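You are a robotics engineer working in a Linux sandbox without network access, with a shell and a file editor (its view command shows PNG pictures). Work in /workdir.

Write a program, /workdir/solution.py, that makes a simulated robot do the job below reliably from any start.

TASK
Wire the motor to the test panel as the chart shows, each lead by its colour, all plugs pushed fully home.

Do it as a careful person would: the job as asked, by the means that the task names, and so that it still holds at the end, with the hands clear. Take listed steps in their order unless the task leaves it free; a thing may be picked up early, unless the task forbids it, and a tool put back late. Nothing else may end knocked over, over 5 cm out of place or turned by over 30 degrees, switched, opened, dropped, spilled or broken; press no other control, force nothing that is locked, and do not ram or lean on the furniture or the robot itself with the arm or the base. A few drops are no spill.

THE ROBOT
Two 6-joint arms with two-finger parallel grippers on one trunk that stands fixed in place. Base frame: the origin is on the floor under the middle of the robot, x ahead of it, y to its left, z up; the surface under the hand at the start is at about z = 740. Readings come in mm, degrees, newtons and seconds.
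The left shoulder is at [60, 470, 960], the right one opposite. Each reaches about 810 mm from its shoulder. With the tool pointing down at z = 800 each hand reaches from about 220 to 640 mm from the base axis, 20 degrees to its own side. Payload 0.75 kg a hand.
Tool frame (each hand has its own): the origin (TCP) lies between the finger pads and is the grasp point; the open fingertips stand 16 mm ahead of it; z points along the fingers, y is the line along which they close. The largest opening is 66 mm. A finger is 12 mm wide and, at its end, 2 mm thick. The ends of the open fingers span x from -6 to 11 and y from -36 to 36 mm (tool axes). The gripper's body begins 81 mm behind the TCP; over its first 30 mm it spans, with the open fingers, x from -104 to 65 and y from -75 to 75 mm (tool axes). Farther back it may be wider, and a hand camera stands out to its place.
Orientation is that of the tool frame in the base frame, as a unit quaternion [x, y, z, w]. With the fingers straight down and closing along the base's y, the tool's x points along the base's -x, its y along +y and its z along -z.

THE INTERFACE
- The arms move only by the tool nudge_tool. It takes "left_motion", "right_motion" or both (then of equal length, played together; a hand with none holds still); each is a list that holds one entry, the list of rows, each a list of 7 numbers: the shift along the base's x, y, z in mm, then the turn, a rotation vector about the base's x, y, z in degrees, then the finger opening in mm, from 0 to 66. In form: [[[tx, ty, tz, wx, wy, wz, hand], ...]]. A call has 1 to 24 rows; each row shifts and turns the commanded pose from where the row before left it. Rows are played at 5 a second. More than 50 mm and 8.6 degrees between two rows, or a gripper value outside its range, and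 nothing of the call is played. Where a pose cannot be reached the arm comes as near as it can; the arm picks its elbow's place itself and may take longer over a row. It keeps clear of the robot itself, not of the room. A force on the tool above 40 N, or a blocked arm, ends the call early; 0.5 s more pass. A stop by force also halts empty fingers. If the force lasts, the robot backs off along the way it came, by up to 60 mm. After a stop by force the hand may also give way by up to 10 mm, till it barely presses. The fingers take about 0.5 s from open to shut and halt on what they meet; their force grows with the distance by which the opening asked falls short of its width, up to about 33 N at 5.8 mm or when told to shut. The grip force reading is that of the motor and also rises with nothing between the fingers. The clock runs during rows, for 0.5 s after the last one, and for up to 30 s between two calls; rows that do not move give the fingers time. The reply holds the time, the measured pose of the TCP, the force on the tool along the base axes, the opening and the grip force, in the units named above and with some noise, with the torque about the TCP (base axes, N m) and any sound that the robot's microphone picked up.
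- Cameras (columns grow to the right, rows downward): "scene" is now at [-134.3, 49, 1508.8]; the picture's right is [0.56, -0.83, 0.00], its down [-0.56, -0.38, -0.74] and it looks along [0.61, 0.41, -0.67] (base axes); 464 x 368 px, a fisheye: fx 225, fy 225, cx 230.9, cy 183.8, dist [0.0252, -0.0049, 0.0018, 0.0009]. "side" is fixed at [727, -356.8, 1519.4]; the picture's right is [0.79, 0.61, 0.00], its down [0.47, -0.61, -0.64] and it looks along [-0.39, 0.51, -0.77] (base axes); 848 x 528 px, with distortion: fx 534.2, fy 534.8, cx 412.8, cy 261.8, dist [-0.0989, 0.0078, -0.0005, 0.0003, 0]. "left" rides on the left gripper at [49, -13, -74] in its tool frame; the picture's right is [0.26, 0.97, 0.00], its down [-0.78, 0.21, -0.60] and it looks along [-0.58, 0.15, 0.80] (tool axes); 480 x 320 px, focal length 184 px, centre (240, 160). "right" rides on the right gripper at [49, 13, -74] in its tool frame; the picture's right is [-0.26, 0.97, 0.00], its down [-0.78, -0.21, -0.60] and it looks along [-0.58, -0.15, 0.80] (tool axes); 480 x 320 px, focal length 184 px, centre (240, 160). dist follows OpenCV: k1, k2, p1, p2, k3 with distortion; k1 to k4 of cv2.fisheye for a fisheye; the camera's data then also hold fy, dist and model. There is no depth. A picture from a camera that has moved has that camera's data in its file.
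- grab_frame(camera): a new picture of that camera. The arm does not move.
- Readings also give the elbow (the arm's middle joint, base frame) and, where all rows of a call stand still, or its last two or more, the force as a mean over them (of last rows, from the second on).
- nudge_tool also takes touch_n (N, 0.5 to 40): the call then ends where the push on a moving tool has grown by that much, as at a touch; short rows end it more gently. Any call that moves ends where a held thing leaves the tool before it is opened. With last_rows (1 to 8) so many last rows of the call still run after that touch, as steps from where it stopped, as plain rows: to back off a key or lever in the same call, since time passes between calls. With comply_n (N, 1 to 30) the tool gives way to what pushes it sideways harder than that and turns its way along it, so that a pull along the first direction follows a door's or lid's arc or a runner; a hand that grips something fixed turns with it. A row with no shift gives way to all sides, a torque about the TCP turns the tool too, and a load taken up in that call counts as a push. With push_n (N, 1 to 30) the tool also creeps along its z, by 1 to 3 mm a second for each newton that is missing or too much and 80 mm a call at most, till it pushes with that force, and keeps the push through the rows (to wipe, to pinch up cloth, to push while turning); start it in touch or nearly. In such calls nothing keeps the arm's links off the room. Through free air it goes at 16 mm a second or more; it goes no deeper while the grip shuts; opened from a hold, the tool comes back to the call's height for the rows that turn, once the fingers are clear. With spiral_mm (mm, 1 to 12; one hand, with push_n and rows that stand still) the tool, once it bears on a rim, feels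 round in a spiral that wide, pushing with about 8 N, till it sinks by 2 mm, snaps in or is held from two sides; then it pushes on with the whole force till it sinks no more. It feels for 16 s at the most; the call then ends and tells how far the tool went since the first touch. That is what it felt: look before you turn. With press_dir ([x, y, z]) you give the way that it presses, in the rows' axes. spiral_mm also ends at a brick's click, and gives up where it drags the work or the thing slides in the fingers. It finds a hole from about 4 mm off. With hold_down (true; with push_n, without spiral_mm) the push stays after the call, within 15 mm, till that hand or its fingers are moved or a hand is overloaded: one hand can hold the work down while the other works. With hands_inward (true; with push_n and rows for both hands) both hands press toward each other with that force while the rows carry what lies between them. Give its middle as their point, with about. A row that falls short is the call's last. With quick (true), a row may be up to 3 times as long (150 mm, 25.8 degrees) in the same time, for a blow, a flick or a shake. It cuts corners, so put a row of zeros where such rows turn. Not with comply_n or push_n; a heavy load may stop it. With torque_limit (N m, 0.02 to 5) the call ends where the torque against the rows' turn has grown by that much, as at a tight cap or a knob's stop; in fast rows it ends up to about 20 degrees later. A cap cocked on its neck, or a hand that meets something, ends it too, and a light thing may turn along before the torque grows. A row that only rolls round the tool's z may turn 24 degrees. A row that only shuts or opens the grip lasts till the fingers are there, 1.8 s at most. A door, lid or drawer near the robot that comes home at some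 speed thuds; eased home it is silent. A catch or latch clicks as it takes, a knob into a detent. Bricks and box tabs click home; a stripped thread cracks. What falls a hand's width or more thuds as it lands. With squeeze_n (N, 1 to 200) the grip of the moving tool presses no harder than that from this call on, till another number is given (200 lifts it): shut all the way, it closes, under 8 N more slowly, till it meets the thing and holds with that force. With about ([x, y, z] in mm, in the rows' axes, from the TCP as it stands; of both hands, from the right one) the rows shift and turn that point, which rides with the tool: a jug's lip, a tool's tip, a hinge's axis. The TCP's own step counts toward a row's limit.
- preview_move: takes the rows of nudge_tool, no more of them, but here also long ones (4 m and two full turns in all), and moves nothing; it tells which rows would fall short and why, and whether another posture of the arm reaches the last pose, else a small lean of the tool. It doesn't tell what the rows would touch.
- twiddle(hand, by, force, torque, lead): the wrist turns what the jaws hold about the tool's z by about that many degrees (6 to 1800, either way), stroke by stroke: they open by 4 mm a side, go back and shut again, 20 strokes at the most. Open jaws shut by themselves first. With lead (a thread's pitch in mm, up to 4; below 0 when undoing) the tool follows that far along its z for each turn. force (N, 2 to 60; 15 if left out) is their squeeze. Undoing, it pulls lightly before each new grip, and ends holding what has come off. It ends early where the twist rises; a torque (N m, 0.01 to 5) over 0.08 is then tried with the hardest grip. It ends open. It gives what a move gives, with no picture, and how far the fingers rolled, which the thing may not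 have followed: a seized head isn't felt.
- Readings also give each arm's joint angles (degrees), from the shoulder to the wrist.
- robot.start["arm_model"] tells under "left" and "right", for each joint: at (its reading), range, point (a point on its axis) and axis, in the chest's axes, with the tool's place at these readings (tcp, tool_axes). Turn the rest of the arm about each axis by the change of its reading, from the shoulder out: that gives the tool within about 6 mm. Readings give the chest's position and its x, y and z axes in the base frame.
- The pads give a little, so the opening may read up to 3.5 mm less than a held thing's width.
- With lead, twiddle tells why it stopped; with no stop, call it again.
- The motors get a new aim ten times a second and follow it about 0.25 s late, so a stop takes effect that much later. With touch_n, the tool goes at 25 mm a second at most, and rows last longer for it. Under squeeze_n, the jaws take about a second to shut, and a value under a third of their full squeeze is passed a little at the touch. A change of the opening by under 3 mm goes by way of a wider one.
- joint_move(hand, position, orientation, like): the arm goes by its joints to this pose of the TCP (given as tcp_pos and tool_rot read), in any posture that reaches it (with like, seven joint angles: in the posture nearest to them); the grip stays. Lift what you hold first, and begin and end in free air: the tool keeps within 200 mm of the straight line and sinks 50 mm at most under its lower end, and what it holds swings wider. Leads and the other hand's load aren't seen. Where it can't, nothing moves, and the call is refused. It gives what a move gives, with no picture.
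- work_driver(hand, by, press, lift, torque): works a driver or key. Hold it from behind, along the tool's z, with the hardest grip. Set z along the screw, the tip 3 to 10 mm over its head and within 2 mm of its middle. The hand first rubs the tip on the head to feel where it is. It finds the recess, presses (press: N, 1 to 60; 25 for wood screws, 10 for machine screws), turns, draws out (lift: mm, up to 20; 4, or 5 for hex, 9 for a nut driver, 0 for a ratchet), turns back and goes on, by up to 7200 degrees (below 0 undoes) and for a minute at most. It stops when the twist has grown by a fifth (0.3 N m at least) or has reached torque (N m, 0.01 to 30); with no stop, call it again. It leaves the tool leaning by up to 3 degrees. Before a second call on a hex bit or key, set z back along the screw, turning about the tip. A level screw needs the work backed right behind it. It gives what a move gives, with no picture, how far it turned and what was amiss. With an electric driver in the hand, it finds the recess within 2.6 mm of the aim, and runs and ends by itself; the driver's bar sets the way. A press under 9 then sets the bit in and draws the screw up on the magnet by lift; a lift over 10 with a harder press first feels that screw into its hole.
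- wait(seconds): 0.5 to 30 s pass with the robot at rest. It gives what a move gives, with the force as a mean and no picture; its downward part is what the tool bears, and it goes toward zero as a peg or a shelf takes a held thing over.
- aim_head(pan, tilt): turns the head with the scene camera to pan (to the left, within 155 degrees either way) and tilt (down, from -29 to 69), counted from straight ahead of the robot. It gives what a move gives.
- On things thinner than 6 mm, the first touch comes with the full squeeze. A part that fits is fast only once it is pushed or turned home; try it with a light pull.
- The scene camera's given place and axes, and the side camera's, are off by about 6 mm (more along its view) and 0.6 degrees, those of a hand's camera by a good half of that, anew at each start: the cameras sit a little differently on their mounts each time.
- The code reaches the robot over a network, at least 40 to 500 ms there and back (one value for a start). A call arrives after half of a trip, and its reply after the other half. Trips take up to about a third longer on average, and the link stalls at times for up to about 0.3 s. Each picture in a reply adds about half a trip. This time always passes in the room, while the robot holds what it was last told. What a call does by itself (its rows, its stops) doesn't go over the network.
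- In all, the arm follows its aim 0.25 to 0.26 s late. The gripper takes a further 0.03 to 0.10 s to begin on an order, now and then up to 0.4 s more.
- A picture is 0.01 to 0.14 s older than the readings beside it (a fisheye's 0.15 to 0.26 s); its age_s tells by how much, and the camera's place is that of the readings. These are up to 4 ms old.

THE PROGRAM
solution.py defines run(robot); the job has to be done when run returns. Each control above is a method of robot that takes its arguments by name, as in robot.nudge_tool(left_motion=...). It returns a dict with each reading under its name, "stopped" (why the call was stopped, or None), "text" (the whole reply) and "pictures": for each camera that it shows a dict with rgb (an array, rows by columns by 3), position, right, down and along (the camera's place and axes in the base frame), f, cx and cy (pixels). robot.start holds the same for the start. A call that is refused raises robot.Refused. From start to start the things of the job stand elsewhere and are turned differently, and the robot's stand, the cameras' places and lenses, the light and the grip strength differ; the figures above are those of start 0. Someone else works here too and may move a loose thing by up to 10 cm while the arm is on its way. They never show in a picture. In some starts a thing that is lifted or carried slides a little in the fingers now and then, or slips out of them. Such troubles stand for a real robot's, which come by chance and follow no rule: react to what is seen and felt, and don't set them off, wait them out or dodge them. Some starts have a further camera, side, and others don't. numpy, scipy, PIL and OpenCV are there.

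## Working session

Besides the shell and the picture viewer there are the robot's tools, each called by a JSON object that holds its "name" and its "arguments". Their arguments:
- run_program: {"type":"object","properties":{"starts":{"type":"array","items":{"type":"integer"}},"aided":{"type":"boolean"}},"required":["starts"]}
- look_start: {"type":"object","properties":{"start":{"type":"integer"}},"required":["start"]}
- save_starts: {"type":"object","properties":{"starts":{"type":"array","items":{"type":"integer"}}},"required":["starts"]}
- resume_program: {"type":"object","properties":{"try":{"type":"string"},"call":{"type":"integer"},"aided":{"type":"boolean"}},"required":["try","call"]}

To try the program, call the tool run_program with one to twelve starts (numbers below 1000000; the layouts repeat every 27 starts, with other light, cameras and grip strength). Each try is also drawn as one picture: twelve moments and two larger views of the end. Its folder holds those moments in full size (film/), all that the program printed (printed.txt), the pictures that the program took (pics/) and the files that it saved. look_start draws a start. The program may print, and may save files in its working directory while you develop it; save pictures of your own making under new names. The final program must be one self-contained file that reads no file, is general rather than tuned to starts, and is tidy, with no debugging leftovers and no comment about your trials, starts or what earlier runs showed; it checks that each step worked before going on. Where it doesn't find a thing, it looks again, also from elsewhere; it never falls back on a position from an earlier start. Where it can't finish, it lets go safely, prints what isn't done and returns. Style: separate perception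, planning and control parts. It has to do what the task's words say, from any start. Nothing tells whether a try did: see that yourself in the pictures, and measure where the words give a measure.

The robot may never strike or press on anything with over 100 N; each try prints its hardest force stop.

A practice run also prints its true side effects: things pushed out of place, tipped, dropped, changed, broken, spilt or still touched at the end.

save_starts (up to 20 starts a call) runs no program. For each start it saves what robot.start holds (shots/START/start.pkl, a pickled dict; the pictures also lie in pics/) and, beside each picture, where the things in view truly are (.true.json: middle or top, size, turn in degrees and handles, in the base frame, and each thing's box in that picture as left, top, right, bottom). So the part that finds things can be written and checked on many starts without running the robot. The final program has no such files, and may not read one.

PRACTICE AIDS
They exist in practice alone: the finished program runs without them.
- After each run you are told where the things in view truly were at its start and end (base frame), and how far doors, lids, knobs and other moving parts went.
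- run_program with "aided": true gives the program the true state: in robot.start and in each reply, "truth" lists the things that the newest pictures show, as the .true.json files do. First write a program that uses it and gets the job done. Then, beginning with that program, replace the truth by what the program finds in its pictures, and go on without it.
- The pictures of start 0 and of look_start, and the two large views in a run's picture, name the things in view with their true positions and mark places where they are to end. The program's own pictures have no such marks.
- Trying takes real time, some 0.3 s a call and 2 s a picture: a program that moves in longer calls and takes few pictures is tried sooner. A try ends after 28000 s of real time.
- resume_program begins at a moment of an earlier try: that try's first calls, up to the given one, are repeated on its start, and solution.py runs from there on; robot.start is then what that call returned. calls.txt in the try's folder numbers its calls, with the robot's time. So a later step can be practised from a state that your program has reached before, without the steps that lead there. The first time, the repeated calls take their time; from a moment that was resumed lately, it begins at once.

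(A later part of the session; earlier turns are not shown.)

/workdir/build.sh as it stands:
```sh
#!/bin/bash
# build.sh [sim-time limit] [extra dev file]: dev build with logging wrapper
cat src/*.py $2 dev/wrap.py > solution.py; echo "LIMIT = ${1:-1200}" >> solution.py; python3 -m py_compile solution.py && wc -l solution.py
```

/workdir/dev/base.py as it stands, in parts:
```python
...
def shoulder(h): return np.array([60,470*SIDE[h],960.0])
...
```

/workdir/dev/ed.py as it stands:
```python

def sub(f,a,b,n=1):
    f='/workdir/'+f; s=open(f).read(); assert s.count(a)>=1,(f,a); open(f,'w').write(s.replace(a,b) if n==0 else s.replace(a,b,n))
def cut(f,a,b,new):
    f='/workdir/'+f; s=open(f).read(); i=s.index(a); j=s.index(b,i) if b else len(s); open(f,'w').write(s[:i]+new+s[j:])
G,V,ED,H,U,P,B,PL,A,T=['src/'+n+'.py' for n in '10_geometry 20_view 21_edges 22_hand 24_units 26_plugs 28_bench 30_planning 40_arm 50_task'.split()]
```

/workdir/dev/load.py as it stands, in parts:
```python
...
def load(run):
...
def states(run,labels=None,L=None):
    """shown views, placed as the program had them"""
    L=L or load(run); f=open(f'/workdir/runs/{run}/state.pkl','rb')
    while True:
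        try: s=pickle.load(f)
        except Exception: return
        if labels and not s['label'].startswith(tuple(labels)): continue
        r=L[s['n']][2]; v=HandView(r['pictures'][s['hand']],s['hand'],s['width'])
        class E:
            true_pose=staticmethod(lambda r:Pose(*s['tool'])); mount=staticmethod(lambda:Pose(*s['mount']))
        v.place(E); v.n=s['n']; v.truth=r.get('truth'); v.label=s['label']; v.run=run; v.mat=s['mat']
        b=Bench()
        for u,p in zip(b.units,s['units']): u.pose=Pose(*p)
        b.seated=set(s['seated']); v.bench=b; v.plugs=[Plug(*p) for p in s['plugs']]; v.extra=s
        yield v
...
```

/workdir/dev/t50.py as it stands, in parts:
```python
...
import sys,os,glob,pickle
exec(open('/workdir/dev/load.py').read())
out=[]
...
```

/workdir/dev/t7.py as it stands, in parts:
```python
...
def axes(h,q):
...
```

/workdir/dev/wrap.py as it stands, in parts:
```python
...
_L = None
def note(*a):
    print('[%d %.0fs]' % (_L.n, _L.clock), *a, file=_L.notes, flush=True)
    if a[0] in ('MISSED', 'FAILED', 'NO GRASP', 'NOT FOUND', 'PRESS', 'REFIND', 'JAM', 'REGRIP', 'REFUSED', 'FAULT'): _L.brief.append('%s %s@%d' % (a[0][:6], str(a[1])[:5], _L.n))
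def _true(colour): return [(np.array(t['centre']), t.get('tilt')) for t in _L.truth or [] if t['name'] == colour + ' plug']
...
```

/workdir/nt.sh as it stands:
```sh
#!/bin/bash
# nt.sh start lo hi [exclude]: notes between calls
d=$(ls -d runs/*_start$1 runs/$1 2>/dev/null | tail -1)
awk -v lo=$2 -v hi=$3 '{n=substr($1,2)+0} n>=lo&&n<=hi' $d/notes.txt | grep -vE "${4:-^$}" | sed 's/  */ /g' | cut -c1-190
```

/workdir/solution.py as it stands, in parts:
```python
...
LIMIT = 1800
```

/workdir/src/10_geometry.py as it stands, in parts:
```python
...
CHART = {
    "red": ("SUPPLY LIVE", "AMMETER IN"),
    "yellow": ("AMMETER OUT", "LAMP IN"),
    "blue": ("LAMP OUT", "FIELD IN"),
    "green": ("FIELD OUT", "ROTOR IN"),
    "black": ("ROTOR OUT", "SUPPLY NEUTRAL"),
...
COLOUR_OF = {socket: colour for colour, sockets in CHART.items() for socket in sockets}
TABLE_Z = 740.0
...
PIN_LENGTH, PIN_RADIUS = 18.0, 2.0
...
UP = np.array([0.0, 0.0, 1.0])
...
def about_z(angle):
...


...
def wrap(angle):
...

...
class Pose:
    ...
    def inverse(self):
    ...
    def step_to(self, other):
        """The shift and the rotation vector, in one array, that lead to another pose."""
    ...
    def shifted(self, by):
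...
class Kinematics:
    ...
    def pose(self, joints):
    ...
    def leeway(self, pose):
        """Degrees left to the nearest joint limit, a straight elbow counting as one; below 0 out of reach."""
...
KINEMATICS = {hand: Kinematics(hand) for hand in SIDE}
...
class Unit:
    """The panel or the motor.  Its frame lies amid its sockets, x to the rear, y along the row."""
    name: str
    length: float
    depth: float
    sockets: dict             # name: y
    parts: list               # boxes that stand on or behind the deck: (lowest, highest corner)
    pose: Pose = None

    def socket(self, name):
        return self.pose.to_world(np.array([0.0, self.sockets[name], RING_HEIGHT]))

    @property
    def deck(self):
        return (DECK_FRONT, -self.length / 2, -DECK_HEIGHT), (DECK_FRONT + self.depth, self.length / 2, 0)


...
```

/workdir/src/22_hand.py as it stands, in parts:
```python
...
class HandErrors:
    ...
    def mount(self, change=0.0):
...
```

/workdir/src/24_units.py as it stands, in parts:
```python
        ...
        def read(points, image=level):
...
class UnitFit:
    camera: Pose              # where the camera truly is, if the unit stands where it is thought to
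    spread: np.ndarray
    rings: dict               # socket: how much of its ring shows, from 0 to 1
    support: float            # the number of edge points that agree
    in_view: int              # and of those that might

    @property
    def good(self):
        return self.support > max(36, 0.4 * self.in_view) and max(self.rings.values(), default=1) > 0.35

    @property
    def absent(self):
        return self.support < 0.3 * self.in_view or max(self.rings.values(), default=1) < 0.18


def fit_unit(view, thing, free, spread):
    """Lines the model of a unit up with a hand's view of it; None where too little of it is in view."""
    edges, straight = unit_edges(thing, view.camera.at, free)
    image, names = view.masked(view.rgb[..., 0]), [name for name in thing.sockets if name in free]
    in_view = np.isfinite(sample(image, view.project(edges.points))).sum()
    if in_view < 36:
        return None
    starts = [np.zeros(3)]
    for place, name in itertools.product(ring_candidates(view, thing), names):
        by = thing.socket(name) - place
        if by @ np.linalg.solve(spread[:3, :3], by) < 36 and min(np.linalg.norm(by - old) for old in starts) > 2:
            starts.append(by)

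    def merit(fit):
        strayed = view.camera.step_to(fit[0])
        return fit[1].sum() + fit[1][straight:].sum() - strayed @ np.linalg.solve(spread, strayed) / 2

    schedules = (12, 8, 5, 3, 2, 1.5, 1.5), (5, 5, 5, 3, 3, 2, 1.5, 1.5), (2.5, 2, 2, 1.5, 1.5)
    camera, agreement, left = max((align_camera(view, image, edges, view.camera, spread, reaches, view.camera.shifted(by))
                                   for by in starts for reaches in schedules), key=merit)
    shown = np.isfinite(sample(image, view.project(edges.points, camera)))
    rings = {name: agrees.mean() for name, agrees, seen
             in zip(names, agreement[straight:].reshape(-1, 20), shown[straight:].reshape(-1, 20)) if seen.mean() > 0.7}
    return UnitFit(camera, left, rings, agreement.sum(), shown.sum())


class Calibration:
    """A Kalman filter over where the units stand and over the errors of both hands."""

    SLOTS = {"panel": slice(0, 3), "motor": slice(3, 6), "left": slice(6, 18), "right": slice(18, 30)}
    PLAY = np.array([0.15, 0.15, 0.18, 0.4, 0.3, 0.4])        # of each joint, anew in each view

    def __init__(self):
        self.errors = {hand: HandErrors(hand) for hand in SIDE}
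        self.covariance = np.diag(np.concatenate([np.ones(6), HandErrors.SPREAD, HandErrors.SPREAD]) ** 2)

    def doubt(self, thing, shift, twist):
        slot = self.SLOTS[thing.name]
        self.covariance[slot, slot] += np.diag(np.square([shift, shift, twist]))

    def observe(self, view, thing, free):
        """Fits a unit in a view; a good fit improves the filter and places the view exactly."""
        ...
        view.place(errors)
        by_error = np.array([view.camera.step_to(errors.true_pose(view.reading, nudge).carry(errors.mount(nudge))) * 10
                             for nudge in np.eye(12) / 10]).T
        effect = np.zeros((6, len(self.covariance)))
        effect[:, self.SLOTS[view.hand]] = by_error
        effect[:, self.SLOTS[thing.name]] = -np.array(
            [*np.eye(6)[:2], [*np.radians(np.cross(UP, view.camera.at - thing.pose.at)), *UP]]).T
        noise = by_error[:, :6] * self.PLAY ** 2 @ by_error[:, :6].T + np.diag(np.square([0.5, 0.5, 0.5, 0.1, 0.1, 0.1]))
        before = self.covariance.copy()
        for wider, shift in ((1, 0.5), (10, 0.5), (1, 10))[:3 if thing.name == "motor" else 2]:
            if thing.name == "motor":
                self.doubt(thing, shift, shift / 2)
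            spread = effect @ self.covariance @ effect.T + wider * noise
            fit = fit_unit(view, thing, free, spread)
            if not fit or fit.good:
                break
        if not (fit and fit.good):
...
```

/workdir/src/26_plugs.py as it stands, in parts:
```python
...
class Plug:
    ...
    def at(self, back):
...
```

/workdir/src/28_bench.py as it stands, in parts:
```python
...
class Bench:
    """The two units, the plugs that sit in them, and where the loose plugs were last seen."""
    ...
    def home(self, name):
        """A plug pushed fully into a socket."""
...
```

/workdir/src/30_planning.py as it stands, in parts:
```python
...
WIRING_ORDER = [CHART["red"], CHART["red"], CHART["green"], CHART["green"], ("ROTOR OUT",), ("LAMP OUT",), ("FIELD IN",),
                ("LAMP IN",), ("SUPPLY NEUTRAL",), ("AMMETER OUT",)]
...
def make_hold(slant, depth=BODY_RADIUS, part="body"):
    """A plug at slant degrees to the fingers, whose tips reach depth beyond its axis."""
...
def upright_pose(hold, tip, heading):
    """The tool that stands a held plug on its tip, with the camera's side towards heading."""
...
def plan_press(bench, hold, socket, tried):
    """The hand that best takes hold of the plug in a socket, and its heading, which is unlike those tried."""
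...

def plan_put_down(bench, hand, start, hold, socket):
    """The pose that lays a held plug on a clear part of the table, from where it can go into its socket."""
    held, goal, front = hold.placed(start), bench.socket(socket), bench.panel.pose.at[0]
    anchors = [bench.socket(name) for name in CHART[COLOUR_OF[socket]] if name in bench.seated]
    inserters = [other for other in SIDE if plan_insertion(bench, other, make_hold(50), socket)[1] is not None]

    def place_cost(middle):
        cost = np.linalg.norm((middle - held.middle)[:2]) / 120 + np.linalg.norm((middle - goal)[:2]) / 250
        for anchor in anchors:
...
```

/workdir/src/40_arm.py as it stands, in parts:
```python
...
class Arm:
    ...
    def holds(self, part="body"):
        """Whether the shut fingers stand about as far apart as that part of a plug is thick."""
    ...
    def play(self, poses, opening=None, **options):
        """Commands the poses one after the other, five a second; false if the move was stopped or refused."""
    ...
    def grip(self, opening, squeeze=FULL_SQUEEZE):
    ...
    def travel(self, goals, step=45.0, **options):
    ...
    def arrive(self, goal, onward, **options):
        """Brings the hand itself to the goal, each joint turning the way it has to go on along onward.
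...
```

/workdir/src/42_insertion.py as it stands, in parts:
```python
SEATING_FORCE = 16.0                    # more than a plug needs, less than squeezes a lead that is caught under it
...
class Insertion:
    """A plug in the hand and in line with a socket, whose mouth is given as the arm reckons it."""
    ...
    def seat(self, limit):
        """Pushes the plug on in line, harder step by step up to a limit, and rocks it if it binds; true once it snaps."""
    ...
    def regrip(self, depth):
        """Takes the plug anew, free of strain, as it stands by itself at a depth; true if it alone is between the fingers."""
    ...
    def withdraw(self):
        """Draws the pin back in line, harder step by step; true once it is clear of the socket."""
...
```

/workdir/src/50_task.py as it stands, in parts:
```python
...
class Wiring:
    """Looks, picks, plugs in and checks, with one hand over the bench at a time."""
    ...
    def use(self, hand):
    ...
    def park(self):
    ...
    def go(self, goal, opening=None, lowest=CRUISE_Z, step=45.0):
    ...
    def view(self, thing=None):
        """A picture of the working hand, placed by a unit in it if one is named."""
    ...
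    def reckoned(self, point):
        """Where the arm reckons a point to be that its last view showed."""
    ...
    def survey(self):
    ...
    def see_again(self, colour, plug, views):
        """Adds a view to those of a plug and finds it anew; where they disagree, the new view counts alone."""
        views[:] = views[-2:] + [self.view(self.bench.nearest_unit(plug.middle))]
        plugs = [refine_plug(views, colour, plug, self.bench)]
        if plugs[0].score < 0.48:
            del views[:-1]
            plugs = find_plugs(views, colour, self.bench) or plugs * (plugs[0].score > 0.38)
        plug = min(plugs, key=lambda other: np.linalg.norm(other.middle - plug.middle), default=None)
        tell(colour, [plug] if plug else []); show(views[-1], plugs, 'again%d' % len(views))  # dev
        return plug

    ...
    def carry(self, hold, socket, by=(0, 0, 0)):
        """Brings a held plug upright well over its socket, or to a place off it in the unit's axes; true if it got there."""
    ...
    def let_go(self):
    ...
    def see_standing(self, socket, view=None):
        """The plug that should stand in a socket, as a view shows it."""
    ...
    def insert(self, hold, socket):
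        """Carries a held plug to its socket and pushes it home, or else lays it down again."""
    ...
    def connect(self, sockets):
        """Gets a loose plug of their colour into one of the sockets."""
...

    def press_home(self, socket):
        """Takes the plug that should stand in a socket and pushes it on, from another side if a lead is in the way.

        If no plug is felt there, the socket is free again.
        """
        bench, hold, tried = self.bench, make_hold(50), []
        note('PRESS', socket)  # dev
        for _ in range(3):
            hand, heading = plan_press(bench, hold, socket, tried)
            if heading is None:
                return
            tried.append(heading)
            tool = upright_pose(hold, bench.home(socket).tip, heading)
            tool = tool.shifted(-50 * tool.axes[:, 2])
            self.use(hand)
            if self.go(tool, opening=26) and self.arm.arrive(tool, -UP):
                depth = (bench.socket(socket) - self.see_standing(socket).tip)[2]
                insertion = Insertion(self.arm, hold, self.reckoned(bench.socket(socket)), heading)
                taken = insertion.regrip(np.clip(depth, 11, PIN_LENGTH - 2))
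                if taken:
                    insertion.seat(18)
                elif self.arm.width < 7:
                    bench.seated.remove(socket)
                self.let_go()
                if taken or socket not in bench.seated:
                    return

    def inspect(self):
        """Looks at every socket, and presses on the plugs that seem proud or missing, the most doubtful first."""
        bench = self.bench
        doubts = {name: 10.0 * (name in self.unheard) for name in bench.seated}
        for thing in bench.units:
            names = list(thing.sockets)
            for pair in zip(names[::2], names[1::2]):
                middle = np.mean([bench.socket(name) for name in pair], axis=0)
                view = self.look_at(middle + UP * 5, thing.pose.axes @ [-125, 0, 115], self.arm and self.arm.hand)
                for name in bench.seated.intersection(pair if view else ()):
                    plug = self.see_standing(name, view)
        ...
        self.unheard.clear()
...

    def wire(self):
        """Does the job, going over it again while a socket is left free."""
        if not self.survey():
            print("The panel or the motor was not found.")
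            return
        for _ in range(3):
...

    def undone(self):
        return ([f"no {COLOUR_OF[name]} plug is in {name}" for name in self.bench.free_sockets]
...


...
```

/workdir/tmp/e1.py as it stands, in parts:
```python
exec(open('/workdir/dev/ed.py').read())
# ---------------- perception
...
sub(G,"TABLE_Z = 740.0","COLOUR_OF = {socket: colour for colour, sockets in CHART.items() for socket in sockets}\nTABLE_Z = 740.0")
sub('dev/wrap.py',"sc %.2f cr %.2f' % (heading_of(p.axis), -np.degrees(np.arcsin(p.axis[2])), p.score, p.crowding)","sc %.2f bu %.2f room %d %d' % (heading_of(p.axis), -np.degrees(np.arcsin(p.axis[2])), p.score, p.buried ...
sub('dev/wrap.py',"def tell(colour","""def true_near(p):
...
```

```bash
cd /workdir && cat > tmp/e.py <<'EOF'
exec(open('/workdir/dev/ed.py').read())
sub(T,'''or plugs * (plugs[0].score > 0.38)''','''or [dim for dim in plugs if dim.score > 0.38]''')
cut(U,'''    @property
    def good(self):''','''def fit_unit(''','''    def agrees(self, share):
        return self.support > max(36, share * self.in_view) and max(self.rings.values(), default=1) > 0.35

    @property
    def absent(self):
        return self.support < 0.38 * self.in_view or max(self.rings.values(), default=1) < 0.18


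''')
sub(U,'''# of each joint, anew in each view
''','''# of each joint, anew in each view
    # Ever wider tries of a fit: a factor on the play, how far the unit may have moved, and the share of it that must agree.
    TRIES = {"panel": ((1, 0, 0.4), (10, 0, 0.55)), "motor": ((1, 0.5, 0.48), (10, 0.5, 0.57), (1, 10, 0.57))}
''')
cut(U,'''        before = self.covariance.copy()''',None,'''        before, fits = self.covariance.copy(), []
        for wider, shift, share in self.TRIES[thing.name]:
            self.doubt(thing, shift, shift / 2)
            spread = effect @ self.covariance @ effect.T + wider * noise
            fits.append(fit_unit(view, thing, free, spread))
            if fits[-1] and fits[-1].agrees(share):
                self._update(view, thing, fits[-1], effect, spread)
                return fits[-1]
        self.covariance = before
        return fits[0]

    def _update(self, view, thing, fit, effect, spread):
        errors, gain = self.errors[view.hand], self.covariance @ effect.T @ np.linalg.inv(spread)
        change = gain @ view.camera.step_to(fit.camera)
        self.covariance -= gain @ (spread - fit.spread) @ gain.T
        errors.values += change[self.SLOTS[view.hand]]
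        relative = thing.pose.inverse().carry(fit.camera)
        x, y, yaw = change[self.SLOTS[thing.name]]
        thing.pose = Pose(thing.pose.at + [x, y, 0], about_z(yaw) @ thing.pose.axes)
        view.camera, view.mount = thing.pose.carry(relative), errors.mount()
        view.tool = view.camera.carry(view.mount.inverse())
        fit.good = True  # dev
''')
sub(U,'''    in_view: int              # and of those that might
''','''    in_view: int              # and of those that might
    good = False  # dev
''')
cut(T,'''    def press_home(self, socket):''','''    def inspect(self):''','''    def take_standing(self, socket):
        """Takes hold of the plug in a socket, from another side if a lead is in the way; gives its insertion, or None.

        If no plug is felt there, the socket is free again.
        """
        bench, hold, tried = self.bench, make_hold(50), []
        while len(tried) < 3 and socket in bench.seated:
            hand, heading = plan_press(bench, hold, socket, tried)
            if heading is None:
                break
            tried.append(heading)
            tool = upright_pose(hold, bench.home(socket).tip, heading)
            tool = tool.shifted(-50 * tool.axes[:, 2])
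            self.use(hand)
            if self.go(tool, opening=26) and self.arm.arrive(tool, -UP):
                depth = (bench.socket(socket) - self.see_standing(socket).tip)[2]
                insertion = Insertion(self.arm, hold, self.reckoned(bench.socket(socket)), heading)
                if insertion.regrip(np.clip(depth, 11, PIN_LENGTH - 2)):
                    return insertion
                if self.arm.width < 7:
                    bench.seated.remove(socket)
                self.let_go()
        return None

    def press_home(self, socket):
        note('PRESS', socket)  # dev
        insertion = self.take_standing(socket)
        if insertion:
            insertion.seat(SEATING_FORCE + 2)
            self.let_go()

    def fish_out(self, socket):
        """Unplugs a lead whose other plug can't be got at, lifts that by it onto the open table, and plugs it in again."""
        note('FISH', socket)  # dev
        insertion = self.take_standing(socket)
        if insertion and insertion.withdraw() and self.arm.holds():
            self.bench.seated.remove(socket)
            self.arm.travel(plan_hoist(self.bench, self.arm.command), step=20)
            self.bench.loose[COLOUR_OF[socket]] = [Plug(self.arm.pose.at * [1, 1, 0] + UP * TABLE_Z, -UP)]
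            self.insert(insertion.hold, socket)
        elif insertion:
            self.unheard.add(socket)
            self.let_go()

''')
cut(T,'''        for _ in range(3):
            for sockets in WIRING_ORDER:''','''    def undone(self):''','''        for attempt in range(4):
            for sockets in CHART.values() if attempt > 1 else ():
                if len(bench.seated.intersection(sockets)) == 1:
                    self.fish_out(*bench.seated.intersection(sockets))
            for sockets in WIRING_ORDER:
                free = [name for name in sockets if name not in bench.seated]
                if _L.clock > LIMIT: break  # dev
                if free:
                    self.connect(free)
            self.inspect()
            if _L.clock > LIMIT: break  # dev
            if not bench.free_sockets:
                break
        self.park()

''')
sub(T,'''left free."""
        if not self.survey():''','''left free."""
        bench = self.bench
        if not self.survey():''')
sub(PL,'''def plan_put_down(''','''def plan_hoist(bench, start):
    """Poses that lift a lead by one plug until the other hangs, and lower it in front of the units."""
    x, y = max(290, bench.panel.pose.at[0] - 190), start.at[1]
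    return [Pose(np.array(place, float), start.axes) for place in ((start.at[0], y, 950), (x + 90, y, 1200), (x, y, 1200), (x, y, 860))]


def plan_put_down(''')
sub('dev/wrap.py',"'PRESS', ","'PRESS', 'FISH', ")
EOF
python3 tmp/e.py && grep -n '\] \* (\|\* (' src/50_task.py | head; cat > tmp/t.py <<'EOF'
exec(open('/workdir/dev/load.py').read())
import os
for run in ['017_start%d'%s for s in range(5401,5411)]:
    s=pickle.load(open(f'/workdir/runs/{run}/state.pkl','rb')); b=Bench()
    for u,p in zip(b.units,s['units']): u.pose=Pose(*p)
    b.seated=set(COLOUR_OF); o=[]
    for n in COLOUR_OF:
        h,hd=plan_press(b,make_hold(50),n,[])
        if hd is None: o.append('none'); continue
        t=upright_pose(make_hold(50),b.socket(n)+UP*5,hd)
        o.append(h[0]+str([int(KINEMATICS[h].leeway(p)) for p in plan_hoist(b,t)]).replace(' ',''))
    print(b.panel.pose.at[0].round(),*o)
EOF
python3 tmp/t.py
```

```text
58:        hand = min(plans, key=lambda name: plans[name][0] - 3 * (name == hand))
103:            headings = [side * (heading + aside) for aside in (0, 25, -25, 50)]
104:            tool = plan_look(bench, hand, PARKED[hand].turned(about_z(side * (heading - 180)), PARKED[hand].at),
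321:            elif insertion.drive_home(SEATING_FORCE + 6 * (not sidesteps)) or not (arm.holds() and insertion.withdraw()):
420:        doubts = {name: 10.0 * (name in self.unheard) for name in bench.seated}
457:                + ["a plug may not be fully home"] * (self.unlatched() > 0))
460.0 l[13,38,41,22] l[28,40,35,15] l[27,40,40,9] l[21,26,30,32] l[19,-3,-3,31] r[18,33,36,35] r[36,23,27,43] r[28,24,28,39] r[24,5,12,37] l[42,28,25,36]
458.0 l[19,35,39,31] l[35,37,31,23] l[20,41,45,6] l[26,20,24,34] r[28,9,16,37] r[20,35,39,30] r[43,27,31,39] r[38,25,28,44] r[27,6,13,38] l[37,22,22,40]
610.0 l[23,9,20,36] l[29,19,28,43] l[26,27,34,31] r[14,-3,11,33] r[22,9,20,29] r[20,29,36,27] r[34,24,32,37] r[30,23,31,34] r[23,15,24,45] l[19,3,17,31]
559.0 l[26,20,27,32] l[36,25,31,41] l[19,34,40,16] r[18,-3,10,36] r[28,16,23,33] r[17,34,41,13] r[23,30,36,33] r[29,27,33,36] r[32,18,25,47] l[18,-3,11,36]
462.0 l[13,33,37,30] l[41,34,28,30] l[22,40,45,8] l[29,11,17,37] r[26,19,24,34] r[13,37,41,23] r[39,30,32,36] r[23,31,34,37] r[33,19,24,45] l[31,14,19,42]
556.0 l[19,32,37,31] l[25,34,40,25] l[15,36,42,19] l[29,17,24,34] l[19,-3,12,37] r[27,28,36,16] r[29,21,28,35] r[26,14,22,39] r[16,-3,9,35] l[33,22,29,43]
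512.0 l[22,29,33,34] l[39,32,33,33] l[12,39,44,5] l[23,5,14,34] r[28,13,20,40] r[20,37,42,9] r[31,31,35,37] r[26,29,33,38] r[29,17,22,44] l[26,10,17,40]
562.0 l[25,11,19,35] l[30,18,25,46] l[22,29,35,32] r[17,-3,10,36] r[32,20,27,38] r[14,36,42,16] r[25,33,39,30] r[20,32,38,31] r[35,24,31,40] l[17,-3,10,35]
559.0 l[31,23,29,37] l[37,29,35,37] l[14,35,42,11] l[18,-3,11,30] r[23,7,17,36] r[21,33,40,17] r[30,27,33,38] r[25,26,32,33] r[26,12,20,43] l[20,1,14,38]
504.0 l[27,25,29,36] l[41,29,30,36] l[17,37,41,24] l[16,-3,0,32] r[30,21,26,38] r[20,39,44,12] r[20,36,40,25] r[15,35,39,29] r[37,27,31,39] l[19,-3,7,34]
```

```bash
cd /workdir && cat > tmp/e.py <<'EOF'
exec(open('/workdir/dev/ed.py').read())
cut(PL,'def plan_hoist(','def plan_put_down(','''def plan_hoist(bench, hand, start):
    """Poses that lift a lead by one plug until the other hangs, and lower it in front of the units."""
    x, y = max(290, bench.panel.pose.at[0] - 190), 0.85 * start.at[1] + 0.15 * KINEMATICS[hand].shoulder[1]
    return [Pose(np.array(place, float), start.axes) for place in ((*start.at[:2], 950), (x + 60, y, 1200), (x, y, 1200), (x, y, 880))]


''')
sub(T,'plan_hoist(self.bench, self.arm.command)','plan_hoist(self.bench, self.arm.hand, self.arm.command)')
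EOF
python3 tmp/e.py
cat > dev/faults2.py <<'EOF'


# ---- dev: the second plug of a lead is dropped behind a unit
_F = dict(rng=None, done=False)
_carry = Wiring.carry
def _c(self, hold, socket, by=(0, 0, 0)):
    if _F['rng'] is None:
        _F['rng'] = np.random.default_rng(int(abs(sum(self.robot.start['left_tcp_pos']) * 10 + sum(self.robot.start['left_force']) * 1000))); _F['colour'] = _F['rng'].choice(['green', 'blue', 'blue', 'yellow'])
    r = _F['rng']; c = COLOUR_OF[socket]
    if c == _F['colour'] and not _F['done'] and self.bench.seated.intersection(CHART[c]):
        by = (r.uniform(25, 36), r.uniform(-15, 15), 22) if c != 'yellow' else (r.uniform(112, 125), r.uniform(-90, 0), 22)
        if _carry(self, hold, socket, by):
            _F['done'] = True; note('FAULT', c, by)
            self.arm.grip(18); self.arm.play([self.arm.command] * 2); self.arm.grip(0)
            return False
    return _carry(self, hold, socket)
Wiring.carry = _c
EOF
./build.sh 1500 dev/faults2.py && python3 dev/smoke.py 012_start1 150 | tail -8
```

```text
2100 solution.py
Not done: no yellow plug is in AMMETER OUT; no black plug is in SUPPLY NEUTRAL; no yellow plug is in LAMP IN; no blue plug is in LAMP OUT; no black plug is in ROTOR OUT; no green plug is in ROTOR IN; no green plug is in FIELD OUT; no blue plug is in FIELD IN.
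FAILED green@132 PRESS AMMET@144 REGRIP @151 wall 30 cpu 31
```

{"name": "run_program", "arguments": {"starts": [2702,2703,2704,2705,2706,2707], "aided": true}}

```text
start 2702: the program ran to its end; ended at 825 s after 496 calls; force stops 0; side effects: none; picture: runs/019_start2702/film.png
truly, at the start (base frame, mm): red test lead middle [410.0, 206.0, 743.0]; red plug middle [375.0, 290.0, 746.0], turned -167.0 degrees; red plug middle [418.0, 301.0, 746.0], turned 16.0 degrees; yellow test lead middle [277.0, 280.0, 742.0]; yellow plug middle [209.0, 399.0, 746.0], turned -161.0 degrees; yellow plug middle [250.0, 415.0, 746.0], turned 21.0 degrees; blue test lead middle [345.0, -48.0, 742.0]; blue plug middle [246.0, 30.0, 746.0], turned -153.0 degrees; blue plug middle [285.0, 50.0, 746.0], turned 37.0 degrees; green test lead middle [301.0, -84.0, 745.0]; green plug middle [326.0, -162.0, 746.0], turned -123.0 degrees; green plug middle [362.0, -140.0, 746.0], turned -143.0 degrees; black test lead middle [313.0, -157.0, 742.0]; black plug middle [270.0, -282.0, 746.0], turned 170.0 degrees; black plug middle [314.0, -289.0, 746.0], turned -2.0 degrees; rewound motor middle [500.0, -179.0, 785.0], turned -100.0 degrees
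truly, at the end (base frame, mm): red test lead middle [460.0, 277.0, 817.0]; red plug middle [460.0, 225.0, 795.0], turned -22.0 degrees; red plug middle [460.0, 355.0, 795.0], turned -142.0 degrees; yellow test lead middle [462.0, 214.0, 825.0]; yellow plug middle [460.0, 50.0, 795.0], turned -10.0 degrees; yellow plug middle [460.0, 405.0, 795.0], turned 172.0 degrees; blue test lead middle [481.0, -126.0, 837.0]; blue plug middle [460.0, 0.0, 795.0], turned 0.0 degrees; blue plug middle [443.0, -239.0, 795.0], turned 153.0 degrees; green test lead middle [486.0, -185.0, 837.0]; green plug middle [460.0, -147.0, 795.0], turned -172.0 degrees; green plug middle [451.0, -196.0, 795.0], turned -99.0 degrees; black test lead middle [466.0, 20.0, 810.0]; black plug middle [468.0, -103.0, 795.0], turned 163.0 degrees; black plug middle [460.0, 175.0, 795.0], turned -11.0 degrees; green work sock middle [403.0, -501.0, 743.0], its own corners (two of the hem, then the upper outer ends) [[219.0, -448.0, 746.0], [400.0, -590.0, 742.0], [605.0, -497.0, 744.0], [569.0, -426.0, 747.0]], the middle of its top edge [377.0, -486.0, 743.0], 100% lying open
All ten plugs are home.
FAILED red@81 FAILED red@104 FAULT blue@291 FAILED blue@298 FAILED black@394 PRESS LAMP @473 REGRIP @481 wall 1001 cpu 80

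start 2703: the program ran to its end; ended at 822 s after 511 calls; force stops 0; side effects: none; picture: runs/019_start2703/film.png
truly, at the start (base frame, mm): red test lead middle [494.0, 240.0, 743.0]; red plug middle [459.0, 327.0, 746.0], turned -173.0 degrees; red plug middle [503.0, 333.0, 746.0], turned 13.0 degrees; yellow test lead middle [311.0, 111.0, 728.0]; yellow plug middle [356.0, 238.0, 746.0], turned -33.0 degrees; yellow plug middle [393.0, 214.0, 746.0], turned -33.0 degrees; blue test lead middle [428.0, -38.0, 743.0]; blue plug middle [457.0, 85.0, 746.0], turned -28.0 degrees; blue plug middle [494.0, 59.0, 746.0], turned -17.0 degrees; green test lead middle [468.0, -266.0, 743.0]; green plug middle [471.0, -349.0, 746.0], turned 19.0 degrees; green plug middle [513.0, -336.0, 746.0], turned -163.0 degrees; black test lead middle [395.0, -92.0, 743.0]; black plug middle [385.0, -224.0, 746.0], turned -165.0 degrees; black plug middle [431.0, -218.0, 746.0], turned 176.0 degrees; rewound motor middle [651.0, -297.0, 785.0], turned -109.0 degrees
truly, at the end (base frame, mm): red test lead middle [640.0, 190.0, 846.0]; red plug middle [610.0, 255.0, 795.0], turned 2.0 degrees; red plug middle [610.0, 125.0, 795.0], turned -95.0 degrees; yellow test lead middle [620.0, 135.0, 836.0]; yellow plug middle [610.0, 305.0, 795.0], turned 165.0 degrees; yellow plug middle [610.0, -50.0, 795.0], turned -141.0 degrees; blue test lead middle [589.0, -199.0, 821.0]; blue plug middle [610.0, -100.0, 795.0], turned -24.0 degrees; blue plug middle [586.0, -347.0, 795.0], turned -160.0 degrees; green test lead middle [605.0, -269.0, 869.0]; green plug middle [617.0, -258.0, 795.0], turned 82.0 degrees; green plug middle [600.0, -306.0, 795.0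], turned 178.0 degrees; black test lead middle [602.0, -83.0, 817.0]; black plug middle [631.0, -217.0, 795.0], turned 155.0 degrees; black plug middle [610.0, 75.0, 795.0], turned 158.0 degrees; green work sock middle [553.0, -601.0, 743.0], its own corners (two of the hem, then the upper outer ends) [[369.0, -548.0, 746.0], [550.0, -690.0, 742.0], [755.0, -597.0, 744.0], [719.0, -526.0, 747.0]], the middle of its top edge [526.0, -587.0, 743.0], 100% lying open
All ten plugs are home.
FAULT green@144 FAILED green@156 FAILED blue@286 FAILED yello@345 FAILED black@408 PRESS ROTOR@488 REGRIP @496 wall 1056 cpu 85

start 2704: the program ran to its end; ended at 772 s after 431 calls; force stops 0; side effects: none; picture: runs/019_start2704/film.png
truly, at the start (base frame, mm): red test lead middle [412.0, 193.0, 743.0]; red plug middle [409.0, 286.0, 746.0], turned 167.0 degrees; red plug middle [452.0, 277.0, 746.0], turned -9.0 degrees; yellow test lead middle [300.0, 77.0, 742.0]; yellow plug middle [339.0, 209.0, 746.0], turned -26.0 degrees; yellow plug middle [379.0, 189.0, 746.0], turned -26.0 degrees; blue test lead middle [409.0, -70.0, 744.0]; blue plug middle [431.0, 51.0, 746.0], turned 159.0 degrees; blue plug middle [472.0, 35.0, 746.0], turned 164.0 degrees; green test lead middle [484.0, -168.0, 743.0]; green plug middle [447.0, -242.0, 746.0], turned -10.0 degrees; green plug middle [490.0, -250.0, 746.0], turned 169.0 degrees; black test lead middle [406.0, -127.0, 742.0]; black plug middle [327.0, -233.0, 746.0], turned 151.0 degrees; black plug middle [366.0, -253.0, 746.0], turned 140.0 degrees; rewound motor middle [598.0, -248.0, 785.0], turned -84.0 degrees
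truly, at the end (base frame, mm): red test lead middle [591.0, 186.0, 844.0]; red plug middle [560.0, 255.0, 795.0], turned 5.0 degrees; red plug middle [560.0, 125.0, 795.0], turned -100.0 degrees; yellow test lead middle [554.0, 112.0, 826.0]; yellow plug middle [560.0, -50.0, 795.0], turned -33.0 degrees; yellow plug middle [560.0, 305.0, 795.0], turned -163.0 degrees; blue test lead middle [533.0, -213.0, 805.0]; blue plug middle [560.0, -321.0, 795.0], turned -167.0 degrees; blue plug middle [560.0, -100.0, 795.0], turned 179.0 degrees; green test lead middle [584.0, -249.0, 849.0]; green plug middle [556.0, -277.0, 795.0], turned 175.0 degrees; green plug middle [551.0, -227.0, 795.0], turned -164.0 degrees; black test lead middle [551.0, -53.0, 810.0]; black plug middle [547.0, -184.0, 795.0], turned -165.0 degrees; black plug middle [560.0, 75.0, 795.0], turned -140.0 degrees; green work sock middle [503.0, -601.0, 743.0], its own corners (two of the hem, then the upper outer ends) [[319.0, -548.0, 746.0], [500.0, -690.0, 742.0], [705.0, -597.0, 744.0], [669.0, -526.0, 747.0]], the middle of its top edge [476.0, -587.0, 743.0], 100% lying open
All ten plugs are home.
FAULT blue@243 FAILED blue@248 FAILED blue@273 wall 876 cpu 64

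start 2705: the program ran to its end; ended at 705 s after 439 calls; force stops 0; side effects: none; picture: runs/019_start2705/film.png
truly, at the start (base frame, mm): red test lead middle [407.0, 271.0, 743.0]; red plug middle [378.0, 359.0, 746.0], turned 7.0 degrees; red plug middle [422.0, 363.0, 746.0], turned 6.0 degrees; yellow test lead middle [326.0, 195.0, 742.0]; yellow plug middle [226.0, 289.0, 746.0], turned -143.0 degrees; yellow plug middle [261.0, 316.0, 746.0], turned 38.0 degrees; blue test lead middle [270.0, -133.0, 742.0]; blue plug middle [269.0, -10.0, 746.0], turned 170.0 degrees; blue plug middle [313.0, -18.0, 746.0], turned 167.0 degrees; green test lead middle [344.0, -250.0, 743.0]; green plug middle [349.0, -333.0, 746.0], turned 20.0 degrees; green plug middle [391.0, -318.0, 746.0], turned -161.0 degrees; black test lead middle [218.0, -20.0, 742.0]; black plug middle [210.0, -152.0, 746.0], turned -175.0 degrees; black plug middle [253.0, -147.0, 746.0], turned -151.0 degrees; rewound motor middle [519.0, -201.0, 785.0], turned -91.0 degrees
truly, at the end (base frame, mm): red test lead middle [499.0, 237.0, 836.0]; red plug middle [460.0, 305.0, 795.0], turned 7.0 degrees; red plug middle [460.0, 175.0, 795.0], turned 146.0 degrees; yellow test lead middle [466.0, 172.0, 837.0]; yellow plug middle [460.0, 0.0, 795.0], turned -11.0 degrees; yellow plug middle [460.0, 355.0, 795.0], turned 176.0 degrees; blue test lead middle [469.0, -152.0, 833.0]; blue plug middle [460.0, -50.0, 795.0], turned -10.0 degrees; blue plug middle [473.0, -269.0, 795.0], turned -68.0 degrees; green test lead middle [504.0, -183.0, 837.0]; green plug middle [473.0, -225.0, 795.0], turned -157.0 degrees; green plug middle [474.0, -175.0, 795.0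], turned -111.0 degrees; black test lead middle [476.0, -27.0, 833.0]; black plug middle [475.0, -131.0, 795.0], turned 136.0 degrees; black plug middle [460.0, 125.0, 795.0], turned -139.0 degrees; green work sock middle [403.0, -551.0, 743.0], its own corners (two of the hem, then the upper outer ends) [[219.0, -498.0, 746.0], [400.0, -640.0, 742.0], [605.0, -547.0, 744.0], [569.0, -476.0, 747.0]], the middle of its top edge [376.0, -536.0, 743.0], 100% lying open
All ten plugs are home.
FAULT green@152 FAILED green@157 FAILED green@183 wall 879 cpu 97

start 2706: the program ran to its end; ended at 1107 s after 698 calls; force stops 0; side effects: none; picture: runs/019_start2706/film.png
truly, at the start (base frame, mm): red test lead middle [426.0, 290.0, 743.0]; red plug middle [422.0, 383.0, 746.0], turned 167.0 degrees; red plug middle [465.0, 375.0, 746.0], turned -2.0 degrees; yellow test lead middle [386.0, 332.0, 742.0]; yellow plug middle [364.0, 451.0, 746.0], turned -154.0 degrees; yellow plug middle [403.0, 470.0, 746.0], turned 27.0 degrees; blue test lead middle [319.0, 0.0, 742.0]; blue plug middle [345.0, 120.0, 746.0], turned 157.0 degrees; blue plug middle [386.0, 103.0, 746.0], turned 154.0 degrees; green test lead middle [472.0, -76.0, 743.0]; green plug middle [429.0, -147.0, 746.0], turned -16.0 degrees; green plug middle [471.0, -159.0, 746.0], turned 163.0 degrees; black test lead middle [422.0, 66.0, 742.0]; black plug middle [372.0, -56.0, 746.0], turned 167.0 degrees; black plug middle [415.0, -66.0, 746.0], turned -12.0 degrees; rewound motor middle [620.0, -115.0, 785.0], turned -76.0 degrees
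truly, at the end (base frame, mm): red test lead middle [554.0, 323.0, 813.0]; red plug middle [560.0, 275.0, 795.0], turned 3.0 degrees; red plug middle [560.0, 405.0, 795.0], turned -157.0 degrees; yellow test lead middle [556.0, 265.0, 830.0]; yellow plug middle [560.0, 100.0, 795.0], turned -21.0 degrees; yellow plug middle [560.0, 455.0, 795.0], turned -59.0 degrees; blue test lead middle [617.0, -49.0, 829.0]; blue plug middle [560.0, 50.0, 795.0], turned -16.0 degrees; blue plug middle [617.0, -158.0, 779.0], turned 79.0 degrees; green test lead middle [610.0, -121.0, 836.0]; green plug middle [570.0, -102.0, 795.0], turned -143.0 degrees; green plug middle [582.0, -150.0, 795.0], turned -111.0 degrees; black test lead middle [591.0, 83.0, 836.0]; black plug middle [560.0, -59.0, 795.0], turned 160.0 degrees; black plug middle [560.0, 225.0, 795.0], turned -169.0 degrees; green work sock middle [503.0, -451.0, 743.0], its own corners (two of the hem, then the upper outer ends) [[319.0, -398.0, 746.0], [500.0, -540.0, 742.0], [705.0, -447.0, 744.0], [669.0, -376.0, 747.0]], the middle of its top edge [477.0, -436.0, 743.0], 100% lying open
Not done: no blue plug is in FIELD IN.
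FAILED red@86 FAULT blue@279 FAILED blue@284 NOT FO blue@323 NOT FO blue@469 FISH LAMP @479 REGRIP @487 MISSED blue@533 NOT FO blue@572 PRESS LAMP @582 REGRIP @590 FISH LAMP @606 REGRIP @613 NOT FO blue@664 PRESS LAMP @674 REGRIP @682 wall 1225 cpu 141

start 2707: the program ran to its end; ended at 621 s after 397 calls; force stops 0; side effects: none; picture: runs/019_start2707/film.png
truly, at the start (base frame, mm): red test lead middle [373.0, 262.0, 743.0]; red plug middle [401.0, 351.0, 746.0], turned 147.0 degrees; red plug middle [439.0, 328.0, 746.0], turned -26.0 degrees; yellow test lead middle [263.0, 207.0, 742.0]; yellow plug middle [249.0, 343.0, 746.0], turned 175.0 degrees; yellow plug middle [293.0, 340.0, 746.0], turned -3.0 degrees; blue test lead middle [363.0, -104.0, 742.0]; blue plug middle [296.0, -2.0, 746.0], turned -157.0 degrees; blue plug middle [336.0, 15.0, 746.0], turned 24.0 degrees; green test lead middle [426.0, -101.0, 744.0]; green plug middle [380.0, -170.0, 746.0], turned -42.0 degrees; green plug middle [422.0, -184.0, 746.0], turned -18.0 degrees; black test lead middle [346.0, -201.0, 742.0]; black plug middle [338.0, -315.0, 746.0], turned 160.0 degrees; black plug middle [379.0, -330.0, 746.0], turned 143.0 degrees; rewound motor middle [569.0, -202.0, 785.0], turned -86.0 degrees
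truly, at the end (base frame, mm): red test lead middle [540.0, 237.0, 868.0]; red plug middle [510.0, 305.0, 795.0], turned -8.0 degrees; yellow test lead middle [497.0, 161.0, 824.0]; yellow plug middle [510.0, 0.0, 795.0], turned -10.0 degrees; yellow plug middle [510.0, 355.0, 795.0], turned 176.0 degrees; blue test lead middle [532.0, -173.0, 839.0]; blue plug middle [510.0, -50.0, 795.0], turned -11.0 degrees; blue plug middle [529.0, -274.0, 795.0], turned -74.0 degrees; green test lead middle [560.0, -197.0, 838.0]; green plug middle [522.0, -180.0, 795.0], turned -169.0 degrees; green plug middle [526.0, -230.0, 795.0], turned -78.0 degrees; black test lead middle [517.0, 8.0, 839.0]; black plug middle [519.0, -136.0, 795.0], turned -166.0 degrees; black plug middle [510.0, 125.0, 795.0], turned -109.0 degrees; green work sock middle [453.0, -551.0, 743.0], its own corners (two of the hem, then the upper outer ends) [[269.0, -498.0, 746.0], [450.0, -640.0, 742.0], [655.0, -547.0, 744.0], [619.0, -476.0, 747.0]], the middle of its top edge [426.0, -536.0, 743.0], 100% lying open; green work sock middle [452.0, -696.0, 743.0], its own corners (two of the hem, then the upper outer ends) [[270.0, -637.0, 746.0], [446.0, -785.0, 742.0], [654.0, -699.0, 744.0], [620.0, -627.0, 747.0]], the middle of its top edge [426.0, -680.0, 743.0], 100% lying open
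All ten plugs are home.
FAULT green@143 FAILED green@148 wall 788 cpu 69
```

```bash
cd /workdir && ./nt.sh 019_start2706 279 330 'arrive|fit |trim' | head -30; echo ...; ./nt.sh 019_start2706 479 535 'arrive|fit |trim' | cut -c1-170
```

```text
[279 424s] FAULT blue (33.185101624069475, 10.13484456617416, 22)
[282 427s] put down False
[284 429s] FAILED blue FIELD IN
[286 433s] blue [ 627.8 -166.4 758.1] hd 157 dip -80 sc 0.56 bu 0.00 room 20 8 true [ 617. -158. 780.] tilt 11 err [ 10. -8. -17.]
[288 436s] blue none [(array([560., 50., 795.]), 0), (array([ 617., -158., 780.]), 11)]
[290 439s] blue [ 655.1 -199.1 746. ] hd 128 dip -0 sc 0.49 bu 0.00 room 8 20 true [ 617. -158. 780.] tilt 11 err [ 35. -37.2 -34. ]
[292 443s] blue none [(array([560., 50., 795.]), 0), (array([ 617., -158., 780.]), 11)]
[294 447s] blue none [(array([560., 50., 795.]), 0), (array([ 617., -158., 780.]), 11)]
[296 449s] blue none [(array([560., 50., 795.]), 0), (array([ 617., -158., 780.]), 11)]
[298 451s] blue none [(array([560., 50., 795.]), 0), (array([ 617., -158., 780.]), 11)]
[300 453s] blue [ 639.4 -170.5 758.9] hd -34 dip 26 sc 0.56 bu 0.00 room 20 20 true [ 617. -158. 780.] tilt 11 err [ 26.1 -15. -23.3]
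[302 456s] blue none [(array([560., 50., 795.]), 0), (array([ 617., -158., 780.]), 11)]
[304 459s] blue [ 676.6 -206.6 746. ] hd -46 dip -0 sc 0.46 bu 0.00 room 20 20 true [ 617. -158. 780.] tilt 11 err [ 63.1 -52.1 -34. ]
[306 464s] blue none [(array([560., 50., 795.]), 0), (array([ 617., -158., 780.]), 11)]
[308 468s] blue [ 658.1 -197.1 746. ] hd -49 dip -0 sc 0.47 bu 0.00 room 20 12 true [ 617. -158. 780.] tilt 11 err [ 44.4 -42.9 -34. ]
[310 472s] blue none [(array([560., 50., 795.]), 0), (array([ 617., -158., 780.]), 11)]
[313 481s] blue none [(array([560., 50., 795.]), 0), (array([ 617., -158., 780.]), 11)]
[315 483s] blue none [(array([560., 50., 795.]), 0), (array([ 617., -158., 780.]), 11)]
[317 485s] blue none [(array([560., 50., 795.]), 0), (array([ 617., -158., 780.]), 11)]
[319 487s] blue none [(array([560., 50., 795.]), 0), (array([ 617., -158., 780.]), 11)]
[321 489s] blue none [(array([560., 50., 795.]), 0), (array([ 617., -158., 780.]), 11)]
[323 491s] blue none [(array([560., 50., 795.]), 0), (array([ 617., -158., 780.]), 11)]
[323 491s] NOT FOUND blue
[325 493s] yellow [404.4 386.4 746. ] hd 135 dip -0 sc 0.65 bu 0.01 room 20 20 true [405. 391. 746.] tilt 90 err [-4.1 -1.1 0. ]
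[327 495s] yellow [404. 386.4 746. ] hd 135 dip -0 sc 0.63 bu 0.01 room 20 20 true [405. 391. 746.] tilt 90 err [-4.5 -1.1 0. ]
[327 495s] yellow [449.6 253.7 753.5] hd -94 dip 21 sc 0.46 bu 0.00 room 20 20 true [453. 241. 746.] tilt 90 err [-3.7 8. 5.7]
[327 495s] PICK yellow LAMP IN ('left', 'body', 50, 0, -12, (6, 6)) 5.5 [404. 386.4 746. ]
[330 501s] yellow [402.4 388.9 746. ] hd 135 dip -0 sc 0.73 bu 0.00 room 20 20 true [405. 391. 746.] tilt 90 err [-6.1 1.5 0. ]
[330 501s] pick ('body', 50, 0, -12, (6, 6)) 5.5 moved 2.9 twist 0.3
...
[479 720s] standing FIELD OUT rise -2.0 tilt 3 sc 0.62 true [ 582. -150. 795.] 0
[479 720s] FISH LAMP OUT
[483 732s] standing LAMP OUT rise -0.7 tilt 2 sc 0.58 true [560. 50. 795.] 0
[485 737s] move [ 0. 0. 16. 0.] at [ 2.1 -0.9 -17.3] F [ 6.2 -7.4 2.2] true [560. 50. 795.] 0 
[486 738s] move [-1.1 0.4 16. 0. ] at [ 0.6 -0.8 -15.9] F [ 5.7 -8.2 2.8] true [560. 50. 795.] 0 
[487 739s] REGRIP 10.8 [ -0.3 -0.3 -15.3] true [560. 50. 795.] 0
[489 741s] regripped 10.5 [30.2 0.1 34.6] true [560. 50. 795.] 1
[490 744s] move [ 0. 0. 8. -2.] at [ 1.9 -0.4 -15.2] F [ -5.5 3.5 -11.2] true [559. 50. 795.] 3 
[491 745s] move [ 0. 0. 7.2 -4. ] at [ 2.1 -0.9 -14.9] F [ -8.9 10.5 -13.7] true [559. 50. 796.] 3 
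[492 746s] move [ 0. 0. 6.9 -7. ] at [ 2. -0.8 -14.8] F [ -7.9 10.4 -13.8] true [559. 50. 796.] 3 
[493 747s] move [ 0. 0. 6.8 -10. ] at [ 2.1 -0.8 -13.3] F [ -2.4 3.5 -15.1] true [559. 50. 797.] 3 
[494 749s] move [ 0. 0. 5.3 -14. ] at [ 2. -0.8 -12.8] F [ -1.8 2.7 -15.7] true [559. 50. 798.] 2 
[495 750s] move [ 0. 0. 4.8 -18. ] at [-3.3 -0.2 -5.3] F [ -4. 7.3 -14.6] true [562. 49. 805.] 5 
[496 751s] move [ 0. 0. -2.7 -18. ] at [-3.5 -0.1 -4.8] F [-11. 13.7 -17.2] true [562. 49. 805.] 5 
[502 765s] blue [ 623.2 -163.7 770.2] hd -35 dip 55 sc 0.54 bu 0.00 room 20 20 true [ 617. -158. 779.] tilt 11 err [ 8.5 -7.4 -12.9]
[504 767s] blue none [(array([561., 49., 805.]), 2), (array([ 617., -158., 779.]), 11)]
[506 770s] blue [ 654.1 -202.5 746. ] hd 129 dip -0 sc 0.48 bu 0.00 room 8 20 true [ 617. -158. 779.] tilt 11 err [ 34. -40.6 -33. ]
[508 774s] blue none [(array([561., 49., 805.]), 2), (array([ 617., -158., 779.]), 11)]
[510 778s] blue none [(array([561., 49., 805.]), 2), (array([ 617., -158., 779.]), 11)]
[512 780s] blue none [(array([561., 49., 805.]), 2), (array([ 617., -158., 779.]), 11)]
[514 782s] blue none [(array([561., 49., 805.]), 2), (array([ 617., -158., 779.]), 11)]
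[516 784s] blue none [(array([561., 49., 805.]), 2), (array([ 617., -158., 779.]), 11)]
[518 786s] blue none [(array([561., 49., 805.]), 2), (array([ 617., -158., 779.]), 11)]
[520 787s] blue [ 641.9 -181.5 754.3] hd 142 dip -42 sc 0.48 bu 0.00 room 8 20 true [ 617. -158. 779.] tilt 11 err [ 22. -21.2 -21.4]
[522 791s] blue [ 616.6 -160.9 792.8] hd 95 dip 73 sc 0.44 bu 0.00 room 20 8 true [ 617. -158. 779.] tilt 11 err [-0.5 -1.5 9. ]
[522 791s] PICK blue FIELD IN ('right', 'neck', 60, -75, 0, (1, 6)) 1.5 [ 616.6 -160.9 792.8]
[525 801s] blue [ 622.1 -160.2 790. ] hd 173 dip -15 sc 0.56 bu 0.00 room 20 20 true [ 617. -158. 779.] tilt 11 err [ 0.3 -1.6 12.2]
[525 801s] pick ('pin', 115, -60, 0, (1, 6)) 7.0 moved 26.6 twist 61.5
[529 823s] blue [ 594.5 -174.1 815.3] hd 37 dip 60 sc 0.51 bu 0.00 room 20 20 true [ 617. -158. 779.] tilt 11 err [-20.5 -14.6 32. ]
[529 823s] pick ('body', 50, -90, 0, (6, 6)) 7.0 moved 26.4 twist 74.5
[533 834s] blue [ 686.3 -194.3 746. ] hd 154 dip -0 sc 0.49 bu 0.00 room 20 9 true [ 617. -158. 779.] tilt 11 err [ 64.8 -34.1 -33. ]
[533 834s] MISSED blue
[535 844s] blue [ 625.8 -164.2 769.3] hd -29 dip 51 sc 0.57 bu 0.00 room 20 18 true [ 617. -158. 779.] tilt 11 err [ 11.5 -7.8 -13.6]
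```

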